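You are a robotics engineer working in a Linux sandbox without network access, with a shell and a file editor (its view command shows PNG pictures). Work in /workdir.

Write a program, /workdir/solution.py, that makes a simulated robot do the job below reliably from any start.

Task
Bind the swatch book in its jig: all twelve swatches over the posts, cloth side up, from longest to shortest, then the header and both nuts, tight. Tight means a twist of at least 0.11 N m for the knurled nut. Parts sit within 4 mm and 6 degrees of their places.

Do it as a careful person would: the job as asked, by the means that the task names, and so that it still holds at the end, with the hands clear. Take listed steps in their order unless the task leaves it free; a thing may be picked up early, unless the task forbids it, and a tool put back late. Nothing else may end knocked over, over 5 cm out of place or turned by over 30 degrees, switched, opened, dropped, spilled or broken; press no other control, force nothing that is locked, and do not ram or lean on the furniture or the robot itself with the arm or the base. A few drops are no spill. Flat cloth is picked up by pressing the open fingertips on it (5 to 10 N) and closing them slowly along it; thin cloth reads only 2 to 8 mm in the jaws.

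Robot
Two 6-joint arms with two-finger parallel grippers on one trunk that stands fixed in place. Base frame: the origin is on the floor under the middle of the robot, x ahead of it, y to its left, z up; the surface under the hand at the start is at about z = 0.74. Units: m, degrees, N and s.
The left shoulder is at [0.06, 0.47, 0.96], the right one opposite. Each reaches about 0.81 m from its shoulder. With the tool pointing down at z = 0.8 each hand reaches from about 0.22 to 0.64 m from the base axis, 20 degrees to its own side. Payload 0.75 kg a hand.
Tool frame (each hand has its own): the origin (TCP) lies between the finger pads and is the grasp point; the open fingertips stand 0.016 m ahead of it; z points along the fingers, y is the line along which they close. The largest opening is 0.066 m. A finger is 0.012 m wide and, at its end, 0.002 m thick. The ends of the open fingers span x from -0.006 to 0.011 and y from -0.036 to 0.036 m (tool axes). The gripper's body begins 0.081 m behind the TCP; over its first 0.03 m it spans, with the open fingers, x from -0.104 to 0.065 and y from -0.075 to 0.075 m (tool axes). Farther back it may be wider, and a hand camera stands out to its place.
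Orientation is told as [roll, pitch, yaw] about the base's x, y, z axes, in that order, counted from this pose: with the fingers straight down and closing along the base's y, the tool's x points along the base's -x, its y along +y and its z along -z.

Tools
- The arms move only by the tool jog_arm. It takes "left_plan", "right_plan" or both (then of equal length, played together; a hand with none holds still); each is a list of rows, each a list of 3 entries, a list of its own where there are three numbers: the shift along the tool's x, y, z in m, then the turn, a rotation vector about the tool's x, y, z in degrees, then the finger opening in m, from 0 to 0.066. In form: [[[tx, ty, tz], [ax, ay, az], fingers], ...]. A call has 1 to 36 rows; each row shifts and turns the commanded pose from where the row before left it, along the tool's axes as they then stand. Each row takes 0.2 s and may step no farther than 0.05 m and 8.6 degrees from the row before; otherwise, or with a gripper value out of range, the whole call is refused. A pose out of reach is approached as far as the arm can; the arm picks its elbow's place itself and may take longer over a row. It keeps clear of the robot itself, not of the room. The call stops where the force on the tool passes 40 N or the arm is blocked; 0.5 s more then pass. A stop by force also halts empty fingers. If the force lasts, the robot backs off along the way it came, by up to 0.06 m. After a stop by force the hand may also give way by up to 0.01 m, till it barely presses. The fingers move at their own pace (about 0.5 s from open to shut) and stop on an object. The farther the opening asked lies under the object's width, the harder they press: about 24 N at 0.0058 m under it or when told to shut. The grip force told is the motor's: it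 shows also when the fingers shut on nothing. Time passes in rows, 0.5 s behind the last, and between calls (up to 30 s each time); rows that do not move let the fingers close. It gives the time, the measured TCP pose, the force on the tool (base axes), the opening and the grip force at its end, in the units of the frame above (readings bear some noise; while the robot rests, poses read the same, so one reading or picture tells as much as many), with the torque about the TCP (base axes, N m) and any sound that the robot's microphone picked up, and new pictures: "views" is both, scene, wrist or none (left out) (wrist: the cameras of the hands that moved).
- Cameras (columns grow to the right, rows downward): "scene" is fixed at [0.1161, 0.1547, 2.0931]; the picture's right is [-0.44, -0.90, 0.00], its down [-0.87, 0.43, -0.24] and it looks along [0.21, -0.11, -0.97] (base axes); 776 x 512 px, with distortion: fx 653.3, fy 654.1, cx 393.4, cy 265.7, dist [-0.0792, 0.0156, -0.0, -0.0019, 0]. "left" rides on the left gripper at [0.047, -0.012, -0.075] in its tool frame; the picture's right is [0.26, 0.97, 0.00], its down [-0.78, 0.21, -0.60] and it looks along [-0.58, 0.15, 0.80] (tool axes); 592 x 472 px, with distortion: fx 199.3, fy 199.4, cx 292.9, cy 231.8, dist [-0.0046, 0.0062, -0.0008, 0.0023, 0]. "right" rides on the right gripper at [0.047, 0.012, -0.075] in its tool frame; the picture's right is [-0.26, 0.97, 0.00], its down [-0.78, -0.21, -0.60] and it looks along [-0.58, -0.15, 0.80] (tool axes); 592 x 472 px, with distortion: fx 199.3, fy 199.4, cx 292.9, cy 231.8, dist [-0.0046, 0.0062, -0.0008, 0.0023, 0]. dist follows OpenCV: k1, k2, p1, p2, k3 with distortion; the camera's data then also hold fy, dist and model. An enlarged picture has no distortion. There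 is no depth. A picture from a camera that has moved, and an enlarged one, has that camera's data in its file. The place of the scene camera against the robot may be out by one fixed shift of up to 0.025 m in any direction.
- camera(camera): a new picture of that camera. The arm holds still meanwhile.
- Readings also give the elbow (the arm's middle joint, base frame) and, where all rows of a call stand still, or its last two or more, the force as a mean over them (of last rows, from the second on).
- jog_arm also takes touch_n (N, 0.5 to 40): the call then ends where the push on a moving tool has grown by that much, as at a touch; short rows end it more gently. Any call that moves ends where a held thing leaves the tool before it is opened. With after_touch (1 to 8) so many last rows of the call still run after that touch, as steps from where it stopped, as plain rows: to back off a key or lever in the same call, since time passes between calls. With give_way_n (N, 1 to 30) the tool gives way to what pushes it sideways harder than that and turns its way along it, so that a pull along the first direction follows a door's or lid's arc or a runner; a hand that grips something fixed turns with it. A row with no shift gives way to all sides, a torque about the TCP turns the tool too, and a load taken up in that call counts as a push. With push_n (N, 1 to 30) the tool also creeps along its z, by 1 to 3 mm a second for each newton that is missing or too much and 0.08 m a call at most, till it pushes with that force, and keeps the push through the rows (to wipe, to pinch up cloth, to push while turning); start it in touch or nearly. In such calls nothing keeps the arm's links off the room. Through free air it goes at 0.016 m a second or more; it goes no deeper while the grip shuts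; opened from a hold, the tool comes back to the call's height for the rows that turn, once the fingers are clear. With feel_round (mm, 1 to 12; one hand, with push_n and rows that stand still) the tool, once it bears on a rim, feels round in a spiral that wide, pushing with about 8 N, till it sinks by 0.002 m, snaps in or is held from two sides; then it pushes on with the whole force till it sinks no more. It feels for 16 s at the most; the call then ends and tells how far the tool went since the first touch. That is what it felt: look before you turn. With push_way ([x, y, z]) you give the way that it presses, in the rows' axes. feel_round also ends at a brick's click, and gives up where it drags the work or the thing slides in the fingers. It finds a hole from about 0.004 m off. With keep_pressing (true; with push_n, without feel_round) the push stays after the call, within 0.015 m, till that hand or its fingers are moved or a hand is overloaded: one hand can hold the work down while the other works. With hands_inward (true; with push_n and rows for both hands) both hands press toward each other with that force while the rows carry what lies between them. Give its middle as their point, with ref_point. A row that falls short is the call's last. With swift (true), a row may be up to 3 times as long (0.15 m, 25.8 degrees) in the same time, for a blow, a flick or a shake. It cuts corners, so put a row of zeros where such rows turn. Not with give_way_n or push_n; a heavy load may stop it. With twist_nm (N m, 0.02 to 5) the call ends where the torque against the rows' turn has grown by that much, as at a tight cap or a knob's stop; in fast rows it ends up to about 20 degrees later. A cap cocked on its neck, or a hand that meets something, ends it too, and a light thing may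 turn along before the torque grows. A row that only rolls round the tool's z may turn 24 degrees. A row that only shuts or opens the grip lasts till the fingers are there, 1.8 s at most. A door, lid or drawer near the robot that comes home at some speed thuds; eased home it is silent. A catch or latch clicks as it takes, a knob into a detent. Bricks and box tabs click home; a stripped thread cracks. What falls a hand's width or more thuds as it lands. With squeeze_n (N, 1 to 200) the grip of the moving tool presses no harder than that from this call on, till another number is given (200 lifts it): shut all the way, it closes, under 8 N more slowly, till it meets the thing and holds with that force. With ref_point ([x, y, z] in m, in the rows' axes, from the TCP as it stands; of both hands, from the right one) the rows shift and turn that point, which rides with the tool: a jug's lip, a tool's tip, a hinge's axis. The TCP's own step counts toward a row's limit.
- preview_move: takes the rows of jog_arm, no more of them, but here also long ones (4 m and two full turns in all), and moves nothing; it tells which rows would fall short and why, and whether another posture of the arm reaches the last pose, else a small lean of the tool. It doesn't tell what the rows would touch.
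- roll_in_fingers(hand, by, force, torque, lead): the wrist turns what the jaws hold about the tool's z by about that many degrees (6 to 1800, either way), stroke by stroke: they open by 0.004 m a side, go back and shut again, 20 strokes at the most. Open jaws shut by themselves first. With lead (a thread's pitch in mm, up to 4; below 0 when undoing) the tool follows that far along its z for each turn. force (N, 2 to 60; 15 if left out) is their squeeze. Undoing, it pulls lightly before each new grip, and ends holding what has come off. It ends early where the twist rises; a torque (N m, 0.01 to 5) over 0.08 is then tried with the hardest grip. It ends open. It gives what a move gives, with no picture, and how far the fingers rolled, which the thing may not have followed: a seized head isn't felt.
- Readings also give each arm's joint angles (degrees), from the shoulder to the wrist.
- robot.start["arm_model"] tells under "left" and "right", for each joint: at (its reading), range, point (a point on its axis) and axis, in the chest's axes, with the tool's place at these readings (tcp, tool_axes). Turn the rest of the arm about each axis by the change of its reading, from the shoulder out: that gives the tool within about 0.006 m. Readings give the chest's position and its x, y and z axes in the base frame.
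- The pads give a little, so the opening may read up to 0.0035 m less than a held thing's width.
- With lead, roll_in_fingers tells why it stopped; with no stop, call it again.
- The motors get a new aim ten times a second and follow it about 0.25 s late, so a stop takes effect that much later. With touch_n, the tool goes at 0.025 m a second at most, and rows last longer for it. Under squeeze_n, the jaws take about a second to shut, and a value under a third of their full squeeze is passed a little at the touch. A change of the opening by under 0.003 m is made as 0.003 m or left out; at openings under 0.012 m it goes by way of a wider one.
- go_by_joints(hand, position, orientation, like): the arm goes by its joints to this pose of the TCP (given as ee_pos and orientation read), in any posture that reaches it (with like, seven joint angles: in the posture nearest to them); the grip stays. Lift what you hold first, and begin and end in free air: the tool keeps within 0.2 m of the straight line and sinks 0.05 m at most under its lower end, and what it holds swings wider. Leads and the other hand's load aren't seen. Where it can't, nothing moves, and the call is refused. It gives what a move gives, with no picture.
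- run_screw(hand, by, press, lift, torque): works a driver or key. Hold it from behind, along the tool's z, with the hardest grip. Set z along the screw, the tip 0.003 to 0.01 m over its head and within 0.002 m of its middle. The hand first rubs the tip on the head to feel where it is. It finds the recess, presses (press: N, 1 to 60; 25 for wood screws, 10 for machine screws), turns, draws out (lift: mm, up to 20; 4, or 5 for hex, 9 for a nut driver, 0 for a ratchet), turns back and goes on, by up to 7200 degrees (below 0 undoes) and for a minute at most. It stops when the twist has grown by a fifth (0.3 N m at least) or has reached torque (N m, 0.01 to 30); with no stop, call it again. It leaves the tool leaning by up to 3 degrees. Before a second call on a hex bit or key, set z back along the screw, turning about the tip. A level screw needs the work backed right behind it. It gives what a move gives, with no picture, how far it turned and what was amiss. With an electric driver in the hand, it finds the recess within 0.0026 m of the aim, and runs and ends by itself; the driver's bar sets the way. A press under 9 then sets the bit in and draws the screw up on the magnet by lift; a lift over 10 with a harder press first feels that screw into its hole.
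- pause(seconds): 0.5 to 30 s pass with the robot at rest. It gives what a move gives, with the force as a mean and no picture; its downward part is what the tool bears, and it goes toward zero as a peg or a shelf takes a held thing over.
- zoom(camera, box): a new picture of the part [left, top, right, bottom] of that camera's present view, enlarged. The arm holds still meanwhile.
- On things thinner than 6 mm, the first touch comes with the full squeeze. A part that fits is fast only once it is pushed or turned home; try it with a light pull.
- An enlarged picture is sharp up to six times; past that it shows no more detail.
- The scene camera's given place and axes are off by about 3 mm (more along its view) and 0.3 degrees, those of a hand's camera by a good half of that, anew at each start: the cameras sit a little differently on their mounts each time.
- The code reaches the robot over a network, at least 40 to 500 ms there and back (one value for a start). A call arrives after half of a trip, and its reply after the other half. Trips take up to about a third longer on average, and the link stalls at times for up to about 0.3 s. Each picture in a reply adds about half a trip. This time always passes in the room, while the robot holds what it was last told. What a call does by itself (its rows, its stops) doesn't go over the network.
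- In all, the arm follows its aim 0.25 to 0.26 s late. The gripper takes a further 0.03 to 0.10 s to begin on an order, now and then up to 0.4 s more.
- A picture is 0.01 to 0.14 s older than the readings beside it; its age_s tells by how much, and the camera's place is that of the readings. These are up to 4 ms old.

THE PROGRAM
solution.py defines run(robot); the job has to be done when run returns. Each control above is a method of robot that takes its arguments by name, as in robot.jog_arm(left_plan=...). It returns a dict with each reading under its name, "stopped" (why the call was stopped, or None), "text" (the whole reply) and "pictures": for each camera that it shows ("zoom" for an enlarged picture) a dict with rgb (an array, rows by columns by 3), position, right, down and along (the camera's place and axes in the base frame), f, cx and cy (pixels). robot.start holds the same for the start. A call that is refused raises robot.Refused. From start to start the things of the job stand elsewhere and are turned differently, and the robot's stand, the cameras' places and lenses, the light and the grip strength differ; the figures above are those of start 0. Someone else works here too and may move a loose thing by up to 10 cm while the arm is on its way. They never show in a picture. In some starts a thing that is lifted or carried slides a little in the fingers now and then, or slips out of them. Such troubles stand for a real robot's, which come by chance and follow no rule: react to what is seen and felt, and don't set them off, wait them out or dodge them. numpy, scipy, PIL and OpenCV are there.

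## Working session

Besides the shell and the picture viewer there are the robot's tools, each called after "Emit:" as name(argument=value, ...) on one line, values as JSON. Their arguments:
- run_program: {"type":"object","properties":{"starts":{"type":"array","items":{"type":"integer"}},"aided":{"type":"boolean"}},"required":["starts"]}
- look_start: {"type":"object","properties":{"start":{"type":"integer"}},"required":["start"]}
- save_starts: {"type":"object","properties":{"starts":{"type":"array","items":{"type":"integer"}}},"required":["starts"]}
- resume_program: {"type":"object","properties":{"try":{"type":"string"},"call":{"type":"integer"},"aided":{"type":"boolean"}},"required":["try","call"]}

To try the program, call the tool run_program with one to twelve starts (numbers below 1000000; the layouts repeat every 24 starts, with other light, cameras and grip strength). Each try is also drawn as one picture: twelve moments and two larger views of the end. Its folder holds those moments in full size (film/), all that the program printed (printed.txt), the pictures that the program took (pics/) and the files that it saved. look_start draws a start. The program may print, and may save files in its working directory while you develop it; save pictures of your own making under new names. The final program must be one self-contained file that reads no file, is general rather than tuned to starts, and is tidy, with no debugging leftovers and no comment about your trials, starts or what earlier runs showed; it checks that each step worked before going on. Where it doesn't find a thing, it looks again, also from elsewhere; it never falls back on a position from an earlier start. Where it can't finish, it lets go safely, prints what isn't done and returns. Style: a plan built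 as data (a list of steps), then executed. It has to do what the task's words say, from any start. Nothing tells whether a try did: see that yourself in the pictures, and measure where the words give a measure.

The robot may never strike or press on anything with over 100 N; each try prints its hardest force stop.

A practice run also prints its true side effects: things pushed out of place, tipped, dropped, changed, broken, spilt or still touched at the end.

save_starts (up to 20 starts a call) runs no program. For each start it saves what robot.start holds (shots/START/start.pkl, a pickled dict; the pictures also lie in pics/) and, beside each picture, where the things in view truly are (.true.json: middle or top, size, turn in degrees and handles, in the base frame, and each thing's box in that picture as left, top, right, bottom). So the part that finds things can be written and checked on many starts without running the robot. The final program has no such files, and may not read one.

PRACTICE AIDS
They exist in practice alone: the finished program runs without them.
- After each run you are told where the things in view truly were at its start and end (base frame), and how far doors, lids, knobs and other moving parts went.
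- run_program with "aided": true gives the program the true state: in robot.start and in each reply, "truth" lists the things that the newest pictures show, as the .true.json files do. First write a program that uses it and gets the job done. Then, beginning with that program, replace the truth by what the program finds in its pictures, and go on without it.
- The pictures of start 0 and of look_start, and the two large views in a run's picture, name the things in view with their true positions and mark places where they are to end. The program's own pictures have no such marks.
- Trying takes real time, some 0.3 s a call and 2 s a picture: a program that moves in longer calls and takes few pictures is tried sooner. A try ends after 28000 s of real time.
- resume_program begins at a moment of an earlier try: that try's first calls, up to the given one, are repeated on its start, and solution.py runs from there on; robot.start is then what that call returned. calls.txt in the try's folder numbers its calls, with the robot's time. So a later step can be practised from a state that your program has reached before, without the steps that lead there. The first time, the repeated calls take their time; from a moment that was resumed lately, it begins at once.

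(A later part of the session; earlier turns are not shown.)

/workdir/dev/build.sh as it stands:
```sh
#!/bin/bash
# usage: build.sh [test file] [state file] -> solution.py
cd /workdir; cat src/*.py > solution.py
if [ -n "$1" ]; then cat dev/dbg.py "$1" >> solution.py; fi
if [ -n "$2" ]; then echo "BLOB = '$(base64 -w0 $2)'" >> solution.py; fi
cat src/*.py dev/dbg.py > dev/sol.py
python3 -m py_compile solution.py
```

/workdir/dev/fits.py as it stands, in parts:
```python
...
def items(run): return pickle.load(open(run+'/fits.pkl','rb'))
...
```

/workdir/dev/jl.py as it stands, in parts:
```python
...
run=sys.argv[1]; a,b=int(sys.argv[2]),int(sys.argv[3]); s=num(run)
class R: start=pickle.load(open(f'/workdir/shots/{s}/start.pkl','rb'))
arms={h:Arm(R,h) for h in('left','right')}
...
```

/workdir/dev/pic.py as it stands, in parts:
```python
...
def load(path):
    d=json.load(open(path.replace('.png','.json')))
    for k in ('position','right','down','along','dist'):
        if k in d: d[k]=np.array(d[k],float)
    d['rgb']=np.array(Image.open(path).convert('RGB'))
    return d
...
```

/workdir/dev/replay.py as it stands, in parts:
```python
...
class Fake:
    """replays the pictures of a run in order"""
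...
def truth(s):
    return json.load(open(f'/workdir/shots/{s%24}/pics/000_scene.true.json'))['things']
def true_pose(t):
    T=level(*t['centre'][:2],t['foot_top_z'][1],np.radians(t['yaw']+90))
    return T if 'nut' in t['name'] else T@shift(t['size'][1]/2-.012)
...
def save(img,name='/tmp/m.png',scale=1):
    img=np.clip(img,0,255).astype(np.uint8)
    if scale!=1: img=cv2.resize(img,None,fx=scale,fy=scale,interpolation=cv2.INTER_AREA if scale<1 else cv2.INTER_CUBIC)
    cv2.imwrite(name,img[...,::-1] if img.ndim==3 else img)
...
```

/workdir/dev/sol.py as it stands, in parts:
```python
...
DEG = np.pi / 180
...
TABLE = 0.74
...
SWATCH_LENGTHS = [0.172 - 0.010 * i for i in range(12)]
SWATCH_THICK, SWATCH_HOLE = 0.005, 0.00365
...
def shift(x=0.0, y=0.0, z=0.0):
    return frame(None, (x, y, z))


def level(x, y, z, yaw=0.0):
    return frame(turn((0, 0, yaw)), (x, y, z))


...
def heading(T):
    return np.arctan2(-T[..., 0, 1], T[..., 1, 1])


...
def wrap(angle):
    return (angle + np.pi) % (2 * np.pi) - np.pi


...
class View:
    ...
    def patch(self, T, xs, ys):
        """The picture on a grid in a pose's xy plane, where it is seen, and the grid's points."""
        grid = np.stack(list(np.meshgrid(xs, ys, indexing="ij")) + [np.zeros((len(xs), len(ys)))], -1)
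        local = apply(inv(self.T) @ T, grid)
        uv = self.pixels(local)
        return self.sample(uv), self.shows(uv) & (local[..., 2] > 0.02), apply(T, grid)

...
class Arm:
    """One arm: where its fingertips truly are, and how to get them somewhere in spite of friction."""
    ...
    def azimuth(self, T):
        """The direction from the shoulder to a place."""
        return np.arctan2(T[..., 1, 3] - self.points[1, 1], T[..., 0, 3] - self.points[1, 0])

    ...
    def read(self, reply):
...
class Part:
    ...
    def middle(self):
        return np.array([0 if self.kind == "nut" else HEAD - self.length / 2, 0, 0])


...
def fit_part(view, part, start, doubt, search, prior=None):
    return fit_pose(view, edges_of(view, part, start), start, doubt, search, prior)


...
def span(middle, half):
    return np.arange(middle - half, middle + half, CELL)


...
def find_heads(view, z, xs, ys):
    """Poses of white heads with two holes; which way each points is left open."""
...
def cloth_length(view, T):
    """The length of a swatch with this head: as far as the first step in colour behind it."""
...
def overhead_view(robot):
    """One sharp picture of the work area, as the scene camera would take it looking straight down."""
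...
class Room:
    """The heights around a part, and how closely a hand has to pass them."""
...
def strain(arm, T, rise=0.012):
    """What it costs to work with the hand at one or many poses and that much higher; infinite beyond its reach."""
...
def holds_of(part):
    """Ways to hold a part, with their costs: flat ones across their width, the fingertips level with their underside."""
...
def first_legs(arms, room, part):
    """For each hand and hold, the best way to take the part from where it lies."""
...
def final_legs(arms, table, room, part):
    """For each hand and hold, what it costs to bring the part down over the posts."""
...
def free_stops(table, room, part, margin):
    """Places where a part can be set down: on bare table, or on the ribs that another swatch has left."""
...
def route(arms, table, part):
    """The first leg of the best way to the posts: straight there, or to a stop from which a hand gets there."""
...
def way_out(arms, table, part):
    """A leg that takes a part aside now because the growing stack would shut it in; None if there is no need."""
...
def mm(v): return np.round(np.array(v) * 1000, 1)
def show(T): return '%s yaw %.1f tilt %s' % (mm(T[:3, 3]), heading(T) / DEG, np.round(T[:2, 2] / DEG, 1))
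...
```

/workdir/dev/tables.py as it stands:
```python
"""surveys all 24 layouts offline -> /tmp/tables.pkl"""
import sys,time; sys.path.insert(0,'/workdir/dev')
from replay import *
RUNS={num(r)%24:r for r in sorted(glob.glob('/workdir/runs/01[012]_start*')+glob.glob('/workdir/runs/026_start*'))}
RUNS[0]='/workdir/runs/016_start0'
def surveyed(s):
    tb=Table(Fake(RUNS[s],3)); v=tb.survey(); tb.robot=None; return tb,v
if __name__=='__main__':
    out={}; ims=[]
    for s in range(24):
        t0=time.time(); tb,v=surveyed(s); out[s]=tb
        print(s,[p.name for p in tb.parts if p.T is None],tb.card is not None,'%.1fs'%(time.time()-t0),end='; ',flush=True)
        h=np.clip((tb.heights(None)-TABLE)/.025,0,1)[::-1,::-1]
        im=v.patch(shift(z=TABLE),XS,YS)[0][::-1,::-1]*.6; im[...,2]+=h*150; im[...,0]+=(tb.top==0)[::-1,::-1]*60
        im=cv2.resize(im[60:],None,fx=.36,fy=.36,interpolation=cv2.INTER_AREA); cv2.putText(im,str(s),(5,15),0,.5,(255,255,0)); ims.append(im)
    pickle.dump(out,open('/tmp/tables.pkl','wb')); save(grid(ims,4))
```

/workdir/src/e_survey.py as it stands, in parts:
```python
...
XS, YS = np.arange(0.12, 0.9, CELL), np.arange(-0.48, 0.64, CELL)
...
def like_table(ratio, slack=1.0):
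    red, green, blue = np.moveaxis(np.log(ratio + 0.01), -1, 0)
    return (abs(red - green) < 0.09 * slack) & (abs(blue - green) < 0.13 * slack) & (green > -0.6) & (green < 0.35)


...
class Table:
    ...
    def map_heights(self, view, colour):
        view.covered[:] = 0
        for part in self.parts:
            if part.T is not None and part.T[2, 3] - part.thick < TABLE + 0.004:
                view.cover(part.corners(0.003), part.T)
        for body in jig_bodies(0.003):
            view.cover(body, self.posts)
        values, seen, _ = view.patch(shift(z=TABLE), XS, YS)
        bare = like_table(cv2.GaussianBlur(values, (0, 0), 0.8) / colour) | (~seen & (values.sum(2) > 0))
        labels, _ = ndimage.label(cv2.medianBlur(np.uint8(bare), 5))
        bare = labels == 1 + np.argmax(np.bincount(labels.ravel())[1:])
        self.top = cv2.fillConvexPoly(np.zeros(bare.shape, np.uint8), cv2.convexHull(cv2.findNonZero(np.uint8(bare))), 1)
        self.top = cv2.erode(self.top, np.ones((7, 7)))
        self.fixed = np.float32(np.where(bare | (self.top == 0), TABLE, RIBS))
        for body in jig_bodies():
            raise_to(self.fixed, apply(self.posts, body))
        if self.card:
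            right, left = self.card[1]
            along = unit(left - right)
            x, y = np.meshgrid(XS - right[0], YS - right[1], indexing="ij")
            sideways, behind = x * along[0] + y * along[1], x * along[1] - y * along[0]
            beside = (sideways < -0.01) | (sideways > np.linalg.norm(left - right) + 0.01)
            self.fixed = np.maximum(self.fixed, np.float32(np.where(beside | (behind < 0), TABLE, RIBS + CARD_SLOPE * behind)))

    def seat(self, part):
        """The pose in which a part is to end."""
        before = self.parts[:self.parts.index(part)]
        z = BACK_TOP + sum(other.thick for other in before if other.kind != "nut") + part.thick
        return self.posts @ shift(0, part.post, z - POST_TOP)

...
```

View /tmp/m.png

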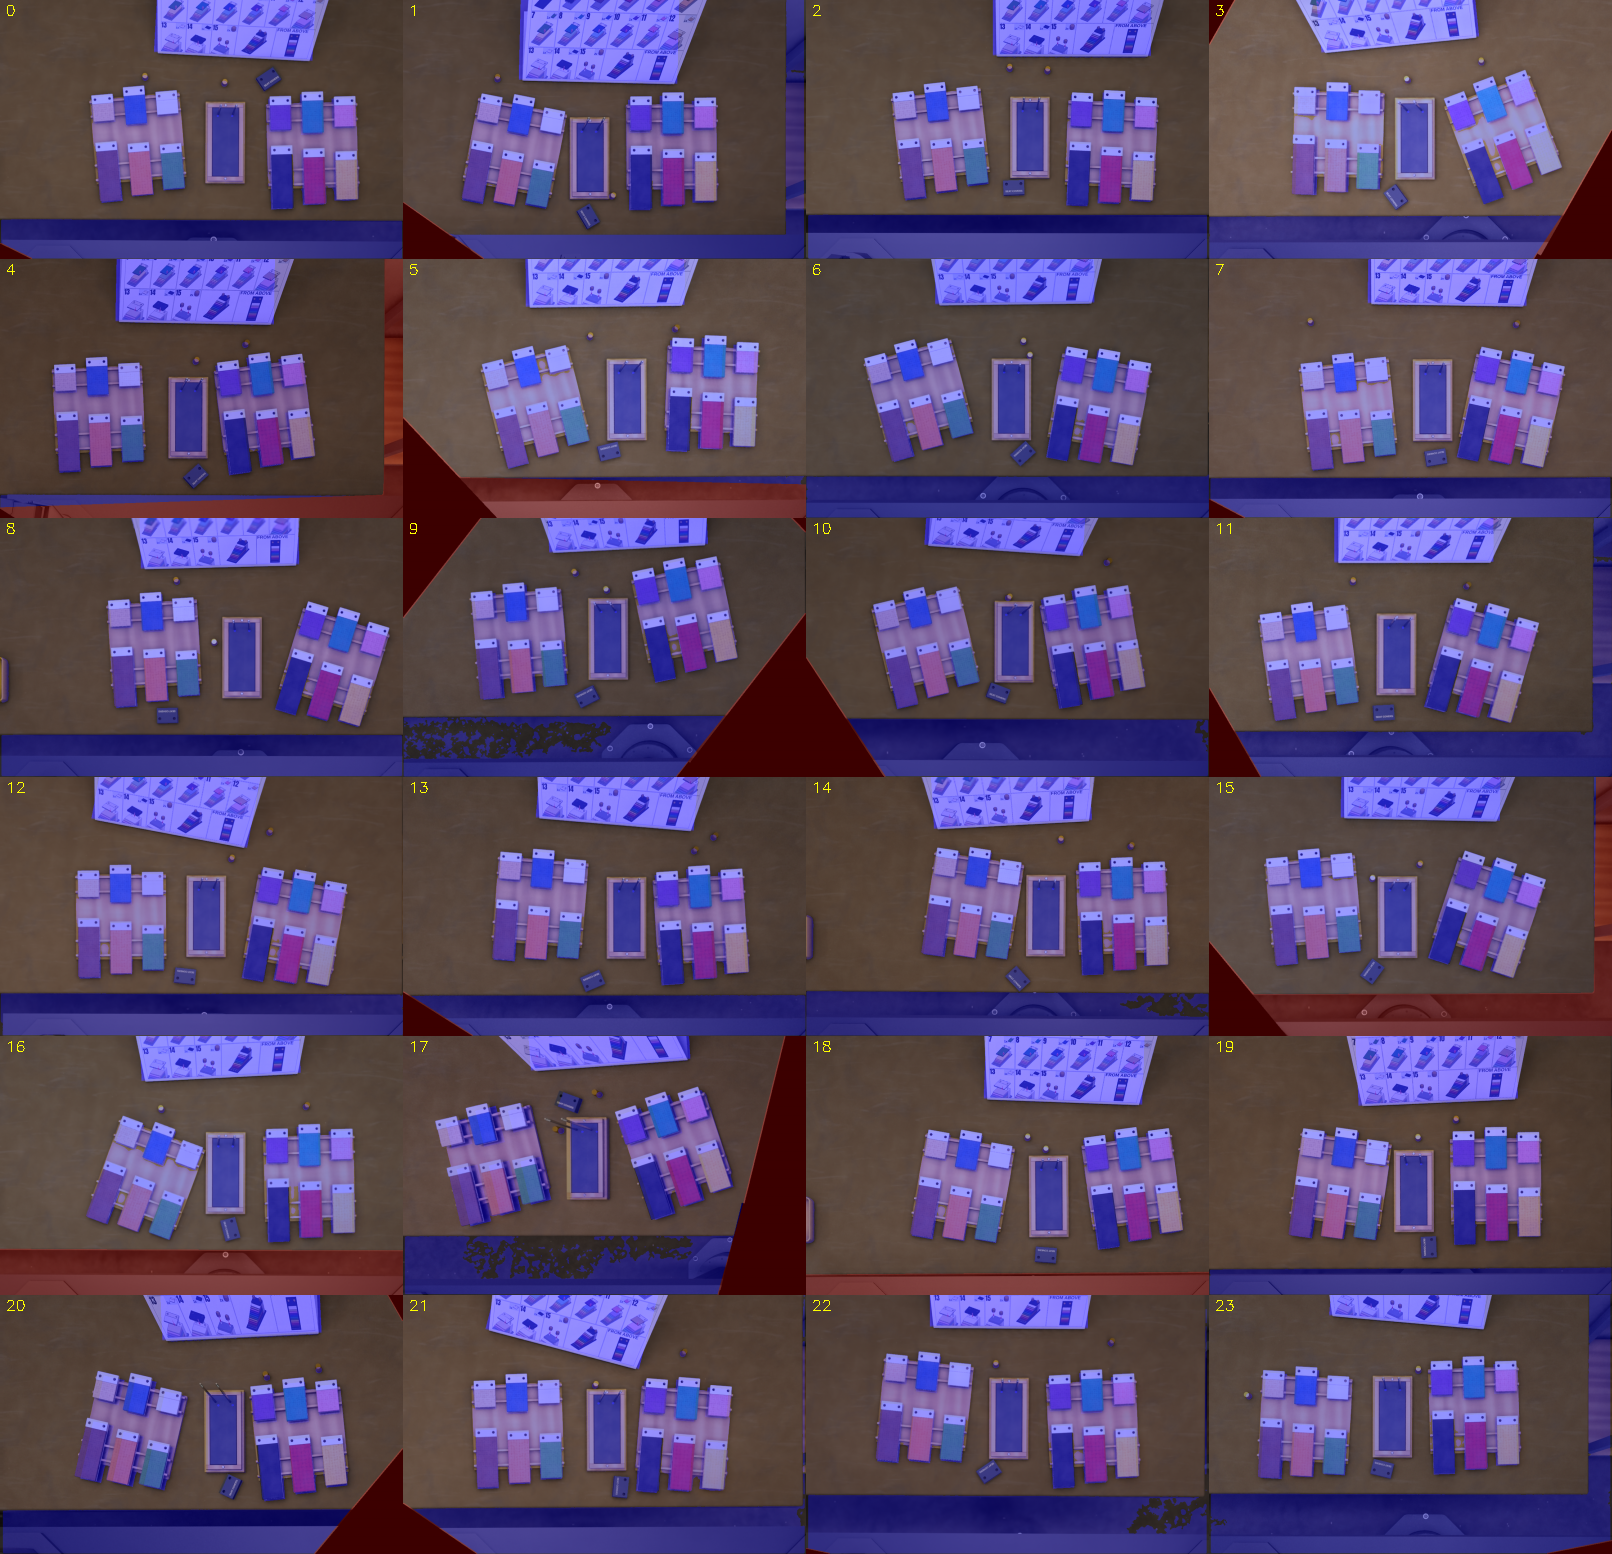

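```bash
cd /workdir; python3 - <<'E'
s=open('src/e_survey.py').read()
s=s.replace('''        values, seen, _ = view.patch(shift(z=TABLE), XS, YS)
        bare = like_table(cv2.GaussianBlur(values, (0, 0), 0.8) / colour) | (~seen & (values.sum(2) > 0))
''','''        values, seen, _ = view.patch(shift(z=TABLE), XS, YS)
        bare = like_table(cv2.GaussianBlur(values, (0, 0), 0.8) / colour) | (pictured & ~seen)
''')
s=s.replace('''        view.covered[:] = 0
        for part in self.parts:
''','''        view.covered[:] = 0
        pictured = view.patch(shift(z=TABLE), XS, YS)[1]
        for part in self.parts:
''')
open('src/e_survey.py','w').write(s)
E
cat > dev/synth.py <<'E'
import sys,time,copy; sys.path.insert(0,'/workdir/dev')
from replay import *
def synth(s):
    class R: start=pickle.load(open(f'/workdir/shots/{s}/start.pkl','rb'))
    arms=[Arm(R,h) for h in('left','right')]; tb=pickle.load(open('/tmp/tables.pkl','rb'))[s]; tr=truth(s)
    names='black brown red orange yellow green teal blue purple pink beige white'.split()
    g=lambda n:[t for t in tr if t['name'].startswith(n)]
    off=np.mean([p.T[:2,3]-true_pose(g(n)[0])[:2,3] for p,n in zip(tb.swatches,names) if g(n)],axis=0)
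    for a in arms: a.errors[6:8]=off
    return arms,tb
def lean_of(G): return round(np.arctan2(np.hypot(G[0,2],G[1,2])*np.sign(G[:2,2]@-G[:2,0]),-G[2,2])/DEG)
def tell(l,p):
    o='%s%d'%(l.arm.name[0],lean_of(l.hold))
    if p.kind=='nut': o+='[az%d o%d z%.0f]'%(wrap(heading(p.T@l.grasp)-l.arm.azimuth(p.T))/DEG,l.opening*1000,l.grasp[2,3]*1000)
    elif abs(heading(l.grasp))>.01: o+='[y%d]'%round(heading(l.grasp)/DEG)
    if l.stop is not None: o+='>%s>%s%d'%('rib' if l.stop[2,3]>.757 else '%.2f,%.2f'%tuple(l.stop[:2,3]),l.then.arm.name[0],lean_of(l.then.hold))
    return o+'(%.0f)'%l.cost
def check(s):
    arms,tb=synth(s)
    out=[]; t0=time.time()
    for p in tb.parts[::-1]:
        if p.T is None: continue
        l=way_out(arms,tb,p)
        if l: out.append('EARLY%d:'%tb.parts.index(p)+tell(l,p)); p.T=l.stop
    for k,p in enumerate(tb.parts):
        try:
            l=route(arms,tb,p)
            if l.cost>(8 if k<12 else 5): out.append('%d:'%k+tell(l,p))
            elif l.stop is not None: out.append('%d>'%k)
        except Trouble as e: out.append('%d:FAIL'%k)
        if p.kind=='swatch': tb.slots.append(p.T@shift(*p.middle()))
        p.T=tb.seat(p); p.placed=True
    return '%d %s %.0fs'%(s,' '.join(out),time.time()-t0)
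if __name__=='__main__':
    from multiprocessing import Pool
    cv2.setNumThreads(1)
    for r in Pool(2).imap(check,list(map(int,sys.argv[1:])) or range(24)): print(r,flush=True)
E
dev/build.sh; python3 dev/tables.py >/dev/null; OMP_NUM_THREADS=1 python3 dev/synth.py
```

```text
0 EARLY14:l54[az-17 o66 z-6]>0.62,0.54>l24(5) 9> 12s
1 2> 4> 6> 8> 9> 19s
2 13> 12s
3 0> 2> 4> 6> 8> 9> 13> 16s
4 2> 4> 6> 9> 14> 19s
5  13s
6 EARLY13:l39[az-17 o66 z-7]>0.68,0.44>l24(10) 2> 4> 6> 8> 9> 14:FAIL 17s
7  12s
8 7> 10> 11> 12> 14> 17s
9 EARLY14:l54[az-35 o30 z-6]>0.62,0.54>l24(5) 0> 2> 4> 6> 8> 9> 14s
10 0:FAIL 2> 4> 6> 8> 9> 13:FAIL 14> 16s
11 4> 6> 8> 9> 14> 17s
12 2> 4> 6> 8> 9> 13> 14> 17s
13 9> 13s
14 10> 12> 13> 16s
15 EARLY13:l27[az5 o50 z-8]>0.67,0.38>l24(4) 4> 6:FAIL 8:FAIL 9> 15s
16 9> 10s
17 EARLY13:l48[az-12 o66 z-6]>0.69,0.52>l24(6) 0> 2> 4> 6> 8> 9> 12:FAIL 14s
18 14:r45[az54 o30 z-7]>0.65,-0.40>r24(6) 15s
19 2> 4> 6> 8> 9> 14> 21s
20 9> 12s
21 EARLY13:l12[az11 o66 z-9]>0.63,0.54>l24(6) 2> 4> 6> 8> 9> 16s
22 2> 4> 6> 8> 9> 13> 14> 15s
23 2> 4> 6> 8> 9> 13:FAIL 11s
```

```bash
cd /workdir; cat > /tmp/d.py <<'E'
import sys; sys.path.insert(0,'/workdir/dev')
from synth import *
def upto(s,k):
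    arms,tb=synth(s)
    for p in tb.parts[:k]:
        if p.kind=='swatch': tb.slots.append(p.T@shift(*p.middle()))
        p.T=tb.seat(p); p.placed=True
    return arms,tb
for s,k in ((15,6),(15,8),(10,0),(17,12)):
    arms,tb=upto(s,k); p=tb.parts[k]; room=Room(arms,tb,p)
    F=first_legs(arms,room,p); L=final_legs(arms,tb,room,p)
    print(s,k,show(p.T),'firsts',[(l.arm.name[0],lean_of(l.hold),int(l.hold[0,3]*1000),round(l.cost,1)) for l in F if l.cost<np.inf])
    print('  finals',[(l.arm.name[0],lean_of(l.hold),int(l.hold[0,3]*1000),round(l.cost,1)) for l in L if l.cost<np.inf])
    st=list(free_stops(tb,room,p,.006)); print('  stops',len(st))
    print('  strain only',[(a.name[0],lean_of(h),int(h[0,3]*1000)) for a in arms for h,c in holds_of(p) if strain(a,p.T@h)<np.inf])
E
python3 /tmp/d.py
```

```text
15 6 [ 589.7 -176.   759. ] yaw -18.3 tilt [ 0.1 -0. ] firsts []
  finals [('l', -10, -44, np.float64(1.1)), ('l', -5, -44, np.float64(0.4)), ('l', 0, -44, np.float64(0.1)), ('l', 5, -44, np.float64(0.0)), ('l', 10, -44, np.float64(0.1)), ('l', 15, -44, np.float64(0.2)), ('l', 20, -44, np.float64(0.4)), ('l', 25, -44, np.float64(0.6)), ('l', 30, -44, np.float64(0.9)), ('l', 35, -44, np.float64(1.2)), ('l', 40, -44, np.float64(1.6)), ('l', -5, -23, np.float64(1.5)), ('l', 0, -23, np.float64(0.8)), ('l', 5, -23, np.float64(0.5)), ('l', 10, -23, np.float64(0.5)), ('l', 15, -23, np.float64(0.6)), ('l', 20, -23, np.float64(0.8)), ('l', 25, -23, np.float64(1.0)), ('l', 30, -23, np.float64(1.3)), ('l', 35, -23, np.float64(1.6)), ('l', 40, -23, np.float64(2.0)), ('l', -15, -64, np.float64(1.5)), ('l', -10, -64, np.float64(0.8)), ('l', -5, -64, np.float64(0.5)), ('l', 0, -64, np.float64(0.4)), ('l', 5, -64, np.float64(0.4)), ('l', 10, -64, np.float64(0.5)), ('l', 15, -64,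 np.float64(0.6)), ('l', 20, -64, np.float64(0.8)), ('l', 25, -64, np.float64(1.0)), ('l', 30, -64, np.float64(1.3)), ('l', 35, -64, np.float64(1.6)), ('l', 40, -64, np.float64(2.0))]
  stops 10422
  strain only [('r', 5, -44), ('r', 10, -44), ('r', 15, -44), ('r', 20, -44), ('r', 25, -44), ('r', 30, -44), ('r', 35, -44), ('r', 40, -44), ('r', 45, -44), ('r', 50, -44), ('r', 10, -23), ('r', 15, -23), ('r', 20, -23), ('r', 25, -23), ('r', 30, -23), ('r', 35, -23), ('r', 40, -23), ('r', 45, -23), ('r', 50, -23), ('r', 0, -64), ('r', 5, -64), ('r', 10, -64), ('r', 15, -64), ('r', 20, -64), ('r', 25, -64), ('r', 30, -64), ('r', 35, -64), ('r', 40, -64), ('r', 45, -64), ('r', 50, -64)]
15 8 [ 529.6 -199.7  759. ] yaw 71.6 tilt [0.  0.1] firsts []
  finals [('l', -5, -33, np.float64(0.7)), ('l', 0, -33, np.float64(0.2)), ('l', 5, -33, np.float64(0.0)), ('l', 10, -33, np.float64(0.1)), ('l', 15, -33, np.float64(0.2)), ('l', 20, -33, np.float64(0.4)), ('l', 25, -33, np.float64(0.6)), ('l', 30, -33, np.float64(0.9)), ('l', 35, -33, np.float64(1.2)), ('l', 40, -33, np.float64(1.6)), ('l', 0, -13, np.float64(1.1)), ('l', 5, -13, np.float64(0.7)), ('l', 10, -13, np.float64(0.5)), ('l', 15, -13, np.float64(0.6)), ('l', 20, -13, np.float64(0.8)), ('l', 25, -13, np.float64(1.0)), ('l', 30, -13, np.float64(1.3)), ('l', 35, -13, np.float64(1.6)), ('l', 40, -13, np.float64(2.0)), ('l', -10, -53, np.float64(1.1)), ('l', -5, -53, np.float64(0.6)), ('l', 0, -53, np.float64(0.4)), ('l', 5, -53, np.float64(0.4)), ('l', 10, -53, np.float64(0.5)), ('l', 15, -53, np.float64(0.6)), ('l', 20, -53, np.float64(0.8)), ('l', 25, -53, np.float64(1.0)), ('l', 30, -53, np.float64(1.3)), ('l', 35, -53, np.float64(1.6)), ('l', 40, -53, np.float64(2.0))]
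  stops 13122
  strain only [('r', -20, -33), ('r', -15, -33), ('r', -10, -33), ('r', -5, -33), ('r', 0, -33), ('r', 5, -33), ('r', 10, -33), ('r', 15, -33), ('r', 20, -33), ('r', 25, -33), ('r', 30, -33), ('r', 35, -33), ('r', 40, -33), ('r', 45, -33), ('r', 50, -33), ('r', -15, -13), ('r', -10, -13), ('r', -5, -13), ('r', 0, -13), ('r', 5, -13), ('r', 10, -13), ('r', 15, -13), ('r', 20, -13), ('r', 25, -13), ('r', 30, -13), ('r', 35, -13), ('r', 40, -13), ('r', 45, -13), ('r', 50, -13), ('r', -25, -53), ('r', -20, -53), ('r', -15, -53), ('r', -10, -53), ('r', -5, -53), ('r', 0, -53), ('r', 5, -53), ('r', 10, -53), ('r', 15, -53), ('r', 20, -53), ('r', 25, -53), ('r', 30, -53), ('r', 35, -53), ('r', 40, -53), ('r', 45, -53), ('r', 50, -53)]
10 0 [472.4 -66.  759. ] yaw 9.5 tilt [-0.  0.] firsts [('r', -20, -74, np.float64(1.4)), ('r', -15, -74, np.float64(0.6)), ('r', -10, -74, np.float64(0.2)), ('r', -5, -74, np.float64(0.0)), ('r', 0, -74, np.float64(0.0)), ('r', 5, -74, np.float64(0.0)), ('r', 10, -74, np.float64(0.1)), ('r', 15, -74, np.float64(0.2)), ('r', 20, -74, np.float64(0.4)), ('r', 25, -74, np.float64(0.6)), ('r', 30, -74, np.float64(0.9)), ('r', 35, -74, np.float64(1.2)), ('r', 40, -74, np.float64(1.6)), ('r', 45, -74, np.float64(2.0)), ('r', 50, -74, np.float64(2.4)), ('r', -15, -53, np.float64(1.7)), ('r', -10, -53, np.float64(1.0)), ('r', -5, -53, np.float64(0.5)), ('r', 0, -53, np.float64(0.4)), ('r', 5, -53, np.float64(0.4)), ('r', 10, -53, np.float64(0.5)), ('r', 15, -53, np.float64(0.6)), ('r', 20, -53, np.float64(0.8)), ('r', 25, -53, np.float64(1.0)), ('r', 30, -53, np.float64(1.3)), ('r', 35, -53, np.float64(1.6)), ('r', 40, -53, np.float64(2.0)), ('r', 45, -53, np.float64(2.4)), ('r', 50, -53, np.float64(2.8)), ('r', -25, -94, np.float64(1.9)), ('r',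 -20, -94, np.float64(1.1)), ('r', -15, -94, np.float64(0.7)), ('r', -10, -94, np.float64(0.5)), ('r', -5, -94, np.float64(0.4)), ('r', 0, -94, np.float64(0.4)), ('r', 5, -94, np.float64(0.4)), ('r', 10, -94, np.float64(0.5)), ('r', 15, -94, np.float64(0.6)), ('r', 20, -94, np.float64(0.8)), ('r', 25, -94, np.float64(1.0)), ('r', 30, -94, np.float64(1.3)), ('r', 35, -94, np.float64(1.6)), ('r', 40, -94, np.float64(2.0)), ('r', 45, -94, np.float64(2.4)), ('r', 50, -94, np.float64(2.8))]
  finals [('l', 10, -74, np.float64(0.7)), ('l', 15, -74, np.float64(0.4)), ('l', 20, -74, np.float64(0.4)), ('l', 25, -74, np.float64(0.6)), ('l', 30, -74, np.float64(0.9)), ('l', 35, -74, np.float64(1.2)), ('l', 40, -74, np.float64(1.6)), ('l', 15, -53, np.float64(1.2)), ('l', 20, -53, np.float64(1.0)), ('l', 25, -53, np.float64(1.0)), ('l', 30, -53, np.float64(1.3)), ('l', 35, -53, np.float64(1.6)), ('l', 40, -53, np.float64(2.0)), ('l', 5, -94, np.float64(1.0)), ('l', 10, -94, np.float64(0.7)), ('l', 15, -94, np.float64(0.6)), ('l', 20, -94, np.float64(0.8)), ('l', 25, -94, np.float64(1.0)), ('l', 30, -94, np.float64(1.3)), ('l', 35, -94, np.float64(1.6)), ('l', 40, -94, np.float64(2.0))]
  stops 7434
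  strain only [('r', -20, -74), ('r', -15, -74), ('r', -10, -74), ('r', -5, -74), ('r', 0, -74), ('r', 5, -74), ('r', 10, -74), ('r', 15, -74), ('r', 20, -74), ('r', 25, -74), ('r', 30, -74), ('r', 35, -74), ('r', 40, -74), ('r', 45, -74), ('r', 50, -74), ('r', -15, -53), ('r', -10, -53), ('r', -5, -53), ('r', 0, -53), ('r', 5, -53), ('r', 10, -53), ('r', 15, -53), ('r', 20, -53), ('r', 25, -53), ('r', 30, -53), ('r', 35, -53), ('r', 40, -53), ('r', 45, -53), ('r', 50, -53), ('r', -25, -94), ('r', -20, -94), ('r', -15, -94), ('r', -10, -94), ('r', -5, -94), ('r', 0, -94), ('r', 5, -94), ('r', 10, -94), ('r', 15, -94), ('r', 20, -94), ('r', 25, -94), ('r', 30, -94), ('r', 35, -94), ('r', 40, -94), ('r', 45, -94), ('r', 50, -94)]
17 12 [662.  171.1 750. ] yaw -20.0 tilt [-0.1 -0.3] firsts []
  finals [('l', 15, -9, np.float64(0.9)), ('l', 20, -9, np.float64(0.6)), ('l', 25, -9, np.float64(0.6)), ('l', 30, -9, np.float64(0.9)), ('l', 35, -9, np.float64(1.2)), ('l', 40, -9, np.float64(1.6))]
  stops 9200
  strain only [('l', 25, -9), ('l', 30, -9), ('l', 35, -9), ('l', 40, -9)]
```

```bash
cd /workdir; cat > /tmp/d.py <<'E'
import sys; sys.path.insert(0,'/workdir/dev')
from synth import *
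import tables
names='black brown red orange yellow green teal blue purple pink beige white'.split()+['book header']
TB=pickle.load(open('/tmp/tables.pkl','rb'))
for s in range(24):
    tb=TB[s]; tr=truth(s); g=lambda n:[t for t in tr if t['name'].startswith(n)]
    d={n:np.r_[p.T[:2,3]-true_pose(g(n)[0])[:2,3],wrap(heading(p.T)-heading(true_pose(g(n)[0])))] for p,n in zip(tb.parts,names) if g(n)}
    m=np.median(list(d.values()),axis=0)
    bad={n:(mm(v[:2]-m[:2]),v[2]/DEG) for n,v in d.items() if np.hypot(*(v[:2]-m[:2]))>.004 or abs(v[2])>3*DEG}
    if bad: print(s,bad)
v=overhead_view(Fake(tables.RUNS[15],3)); v.T[2,3]+=TB[15].lift
for head in find_heads(v,.759,XS,YS):
    o=[]
    for T in (head, head @ level(0, 0, 0, np.pi)):
        trial = Part("swatch", "", max(cloth_length(v, T), SWATCH_LENGTHS[-1]), SWATCH_THICK)
        fit = fit_part(v, trial, T, [0.03, 0.03, 1e-4, 0.003, 0.003, 0.1], 0.002); o.append((round(trial.length,3),fit.support.round(2)))
    print(show(head),o)
save(v.patch(shift(z=.759),span(.53,.12),span(-.17,.14))[0][::-1,::-1],scale=3)
E
python3 /tmp/d.py
```

```text
15 {'purple': (array([ -77.2, -110.3]), np.float64(90.5976353383221))}
[608. -89. 759.] yaw -17.5 tilt [0. 0.] [(np.float64(0.091), array([1.  , 1.  , 0.77, 1.  ])), (np.float64(0.114), array([1.  , 1.  , 0.  , 0.53]))]
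[ 547.5 -254.   759. ] yaw -18.9 tilt [0. 0.] [(np.float64(0.082), array([1.  , 1.  , 0.89, 1.  ])), (0.062, array([1., 1., 0., 0.]))]
[ 589.5 -176.   759. ] yaw -18.9 tilt [0. 0.] [(np.float64(0.112), array([1.  , 1.  , 0.93, 1.  ])), (0.062, array([1., 1., 0., 0.]))]
[620. 360. 759.] yaw 5.7 tilt [0. 0.] [(np.float64(0.102), array([1., 1., 1., 1.])), (0.062, array([1., 1., 0., 0.]))]
[611. 397. 759.] yaw -157.6 tilt [ 0. -0.] [(0.062, array([0.71, 0.26, 0.  , 0.05])), (np.float64(0.104), array([0.79, 0.23, 0.06, 0.58]))]
[ 565. -201.  759.] yaw -71.6 tilt [0. 0.] [(np.float64(0.103), array([0.67, 0.11, 0.12, 0.32])), (0.062, array([0.67, 0.09, 0.04, 0.05]))]
[ 569.5 -208.5  759. ] yaw -45.0 tilt [0. 0.] [(np.float64(0.114), array([0.79, 0.14, 0.13, 0.42])), (0.062, array([0.79, 0.2 , 0.08, 0.  ]))]
[597. 447. 759.] yaw -174.3 tilt [ 0. -0.] [(0.062, array([1., 1., 0., 0.])), (np.float64(0.072), array([1., 1., 1., 1.]))]
[ 405.5 -207.   759. ] yaw -18.9 tilt [0. 0.] [(np.float64(0.133), array([1.  , 1.  , 0.92, 1.  ])), (np.float64(0.085), array([1. , 1. , 0.5, 1. ]))]
[ 395. -176.  759.] yaw -125.2 tilt [ 0. -0.] [(np.float64(0.101), array([0.75, 0.14, 0.06, 0.42])), (np.float64(0.075), array([0.67, 0.06, 0.09, 0.58]))]
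[ 442.5 -127.   759. ] yaw -18.9 tilt [0. 0.] [(np.float64(0.152), array([1.  , 1.  , 0.88, 1.  ])), (0.062, array([1.  , 1.  , 0.04, 1.  ]))]
[467.5 435.  759. ] yaw -175.7 tilt [ 0. -0.] [(np.float64(0.074), array([1., 1., 0., 1.])), (np.float64(0.162), array([1.  , 1.  , 0.97, 1.  ]))]
[ 378.  -225.5  759. ] yaw -91.4 tilt [ 0. -0.] [(np.float64(0.07), array([0.71, 0.06, 0.07, 0.37])), (0.062, array([0.75, 0.03, 0.04, 0.  ]))]
[480. -47. 759.] yaw 162.5 tilt [0. 0.] [(0.062, array([1., 1., 0., 1.])), (np.float64(0.172), array([1.  , 1.  , 1.  , 0.89]))]
[465.5 346.  759. ] yaw -175.7 tilt [ 0. -0.] [(np.float64(0.07), array([1., 1., 0., 1.])), (np.float64(0.143), array([1., 1., 1., 1.]))]
[463.5 258.  759. ] yaw -175.7 tilt [ 0. -0.] [(np.float64(0.099), array([1., 1., 0., 1.])), (np.float64(0.123), array([1.  , 1.  , 0.95, 1.  ]))]
[608. 271. 759.] yaw -174.3 tilt [ 0. -0.] [(0.062, array([1., 1., 0., 0.])), (np.float64(0.063), array([1., 1., 1., 1.]))]
[609.  308.5 759. ] yaw 170.3 tilt [0. 0.] [(0.062, array([0.71, 0.34, 0.04, 0.  ])), (0.062, array([0.71, 0.2 , 0.  , 0.47]))]
[583.5 295.5 759. ] yaw -101.3 tilt [ 0. -0.] [(0.062, array([0.67, 0.11, 0.17, 0.16])), (np.float64(0.07), array([0.71, 0.17, 0.23, 0.63]))]
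[ 875. -167.  759.] yaw -3.0 tilt [0. 0.] [(np.float64(0.091), array([0.54, 0.14, 0.18, 0.58])), (0.062, array([0.54, 0.11, 0.  , 0.  ]))]
[ 559. -109.  759.] yaw -107.5 tilt [ 0. -0.] [(np.float64(0.075), array([0.67, 0.17, 0.59, 1.  ])), (0.062, array([0.5, 0.2, 0. , 0. ]))]
[ 556.  -117.5  759. ] yaw -83.5 tilt [0. 0.] [(np.float64(0.086), array([0.54, 0.29, 0.12, 0.47])), (np.float64(0.09), array([0.54, 0.17, 0.07, 0.37]))]
[ 556. -118.  759.] yaw 46.8 tilt [0. 0.] [(np.float64(0.095), array([0.42, 0.2 , 0.17, 0.37])), (np.float64(0.084), array([0.58, 0.26, 0.21, 0.53]))]
[ 557. -114.  759.] yaw 57.1 tilt [0. 0.] [(0.062, array([0.42, 0.23, 0.08, 0.05])), (np.float64(0.079), array([0.42, 0.37, 0.08, 0.53]))]
[580. -46. 759.] yaw -107.5 tilt [ 0. -0.] [(0.062, array([0.71, 0.11, 0.  , 0.  ])), (np.float64(0.073), array([0.75, 0.  , 0.5 , 1.  ]))]
[768. 214. 759.] yaw 71.6 tilt [0. 0.] [(np.float64(0.095), array([0.54, 0.06, 0.41, 0.47])), (0.062, array([0.42, 0.09, 0.29, 0.37]))]
[769.   69.5 759. ] yaw 81.6 tilt [0. 0.] [(0.062, array([0.58, 0.31, 0.08, 0.16])), (0.062, array([0.46, 0.34, 0.12, 0.26]))]
[ 527.5 -202.5  759. ] yaw -81.2 tilt [0. 0.] [(np.float64(0.095), array([0.46, 0.29, 0.15, 0.47])), (np.float64(0.083), array([0.46, 0.17, 0.11, 0.63]))]
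[ 533. -204.  759.] yaw -73.6 tilt [0. 0.] [(np.float64(0.096), array([0.54, 0.17, 0.15, 0.37])), (np.float64(0.085), array([0.58, 0.11, 0.08, 0.47]))]
[ 529.5 -197.   759. ] yaw -95.6 tilt [ 0. -0.] [(np.float64(0.082), array([0.46, 0.49, 0.08, 0.53])), (0.062, array([0.46, 0.26, 0.04, 0.16]))]
[ 553.  -126.5  759. ] yaw -108.9 tilt [ 0. -0.] [(0.062, array([0.58, 0.26, 0.38, 0.  ])), (np.float64(0.076), array([0.58, 0.34, 0.  , 1.  ]))]
[ 554.  -122.5  759. ] yaw 82.9 tilt [0. 0.] [(np.float64(0.08), array([0.42, 0.23, 0.28, 0.63])), (0.062, array([0.46, 0.26, 0.17, 0.05]))]
[773.   79.5 759. ] yaw 46.1 tilt [0. 0.] [(np.float64(0.075), array([0.62, 0.09, 0.18, 0.74])), (np.float64(0.085), array([0.67, 0.11, 0.35, 1.  ]))]
[741.5 103.  759. ] yaw -120.7 tilt [ 0. -0.] [(np.float64(0.1), array([0.58, 0.17, 0.38, 0.58])), (0.062, array([0.5 , 0.11, 0.12, 0.53]))]
[ 529.5 -197.   759. ] yaw 60.3 tilt [0. 0.] [(0.062, array([0.42, 0.46, 0.83, 0.16])), (np.float64(0.08), array([0.21, 0.31, 0.19, 0.74]))]
[ 527.5 -202.5  759. ] yaw 45.0 tilt [0. 0.] [(np.float64(0.089), array([0.54, 0.17, 0.05, 0.47])), (np.float64(0.09), array([0.54, 0.17, 0.05, 0.47]))]
[ 879.  -164.5  759. ] yaw 166.9 tilt [0. 0.] [(0.062, array([0.67, 0.16, 0.  , 0.  ])), (0.062, array([0.76, 0.12, 0.46, 0.68]))]
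[ 854.  -178.5  759. ] yaw -110.6 tilt [ 0. -0.] [(0.062, array([0.71, 0.11, 0.17, 0.31])), (0.062, array([0.79, 0.29, 0.08, 0.  ]))]
[878.5 -85.5 759. ] yaw 173.7 tilt [0. 0.] [(0.062, array([0.54, 0.33, 0.  , 0.  ])), (0.062, array([0.46, 0.54, 0.29, 0.63]))]
[861.5 -96.5 759. ] yaw -128.4 tilt [ 0. -0.] [(0.062, array([0.58, 0.36, 0.08, 0.78])), (0.062, array([0.54, 0.16, 0.25, 0.68]))]
[ 880.  -125.5  759. ] yaw 12.9 tilt [0. 0.] [(0.062, array([0.89, 0.07, 0.33, 0.32])), (0.062, array([0.79, 0.2 , 0.  , 0.  ]))]
[770.  219.5 759. ] yaw -123.3 tilt [ 0. -0.] [(0.062, array([0.42, 0.29, 0.38, 0.32])), (0.062, array([0.46, 0.17, 0.21, 0.58]))]
[ 526.  -206.5  759. ] yaw -91.4 tilt [ 0. -0.] [(np.float64(0.094), array([0.38, 0.2 , 0.17, 0.42])), (np.float64(0.078), array([0.42, 0.09, 0.18, 0.58]))]
[ 528. -201.  759.] yaw -107.5 tilt [ 0. -0.] [(np.float64(0.085), array([0.38, 0.69, 0.  , 1.  ])), (np.float64(0.086), array([0.62, 0.77, 0.25, 1.  ]))]
[ 808.  -152.5  759. ] yaw -91.6 tilt [ 0. -0.] [(0.062, array([0.54, 0.14, 0.54, 0.37])), (0.062, array([0.67, 0.2 , 0.21, 0.21]))]
[564.5 476.5 759. ] yaw 97.3 tilt [0. 0.] [(np.float64(0.074), array([0.75, 0.23, 0.62, 1.  ])), (0.062, array([0.75, 0.23, 0.  , 0.  ]))]
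[ 492.  -217.5  759. ] yaw -48.5 tilt [0. 0.] [(np.float64(0.1), array([0.62, 0.11, 0.32, 0.37])), (np.float64(0.086), array([0.62, 0.11, 0.22, 0.42]))]
[ 524. -212.  759.] yaw 72.5 tilt [0. 0.] [(np.float64(0.074), array([0.75, 0.17, 0.31, 0.95])), (0.062, array([0.62, 0.46, 0.  , 0.  ]))]
[569.5 411.5 759. ] yaw -85.6 tilt [0. 0.] [(np.float64(0.074), array([0.71, 0.29, 0.62, 1.  ])), (0.062, array([0.75, 0.29, 0.  , 0.  ]))]
[864. -74. 759.] yaw -57.1 tilt [0. 0.] [(0.062, array([0.33, 0.3 , 0.33, 0.47])), (np.float64(0.093), array([0.5 , 0.35, 0.36, 0.  ]))]
[ 809.5 -148.5  759. ] yaw -79.8 tilt [0. 0.] [(0.062, array([0.71, 0.14, 0.29, 0.42])), (0.062, array([0.67, 0.11, 0.12, 0.26]))]
[ 497.5 -219.   759. ] yaw -61.6 tilt [0. 0.] [(np.float64(0.129), array([0.71, 0.03, 0.1 , 0.21])), (np.float64(0.079), array([0.71, 0.14, 0.08, 0.16]))]
[ 526.  -206.5  759. ] yaw 55.9 tilt [0. 0.] [(np.float64(0.083), array([0.5 , 0.2 , 0.34, 0.63])), (np.float64(0.092), array([0.54, 0.2 , 0.18, 0.58]))]
[ 342.5 -212.5  759. ] yaw -130.8 tilt [ 0. -0.] [(np.float64(0.071), array([0.38, 0.17, 0.17, 0.42])), (0.062, array([0.42, 0.11, 0.04, 0.  ]))]
[ 338.5 -218.5  759. ] yaw -109.4 tilt [ 0. -0.] [(np.float64(0.073), array([0.58, 0.17, 0.16, 1.  ])), (0.062, array([0.58, 0.51, 0.  , 0.  ]))]
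```

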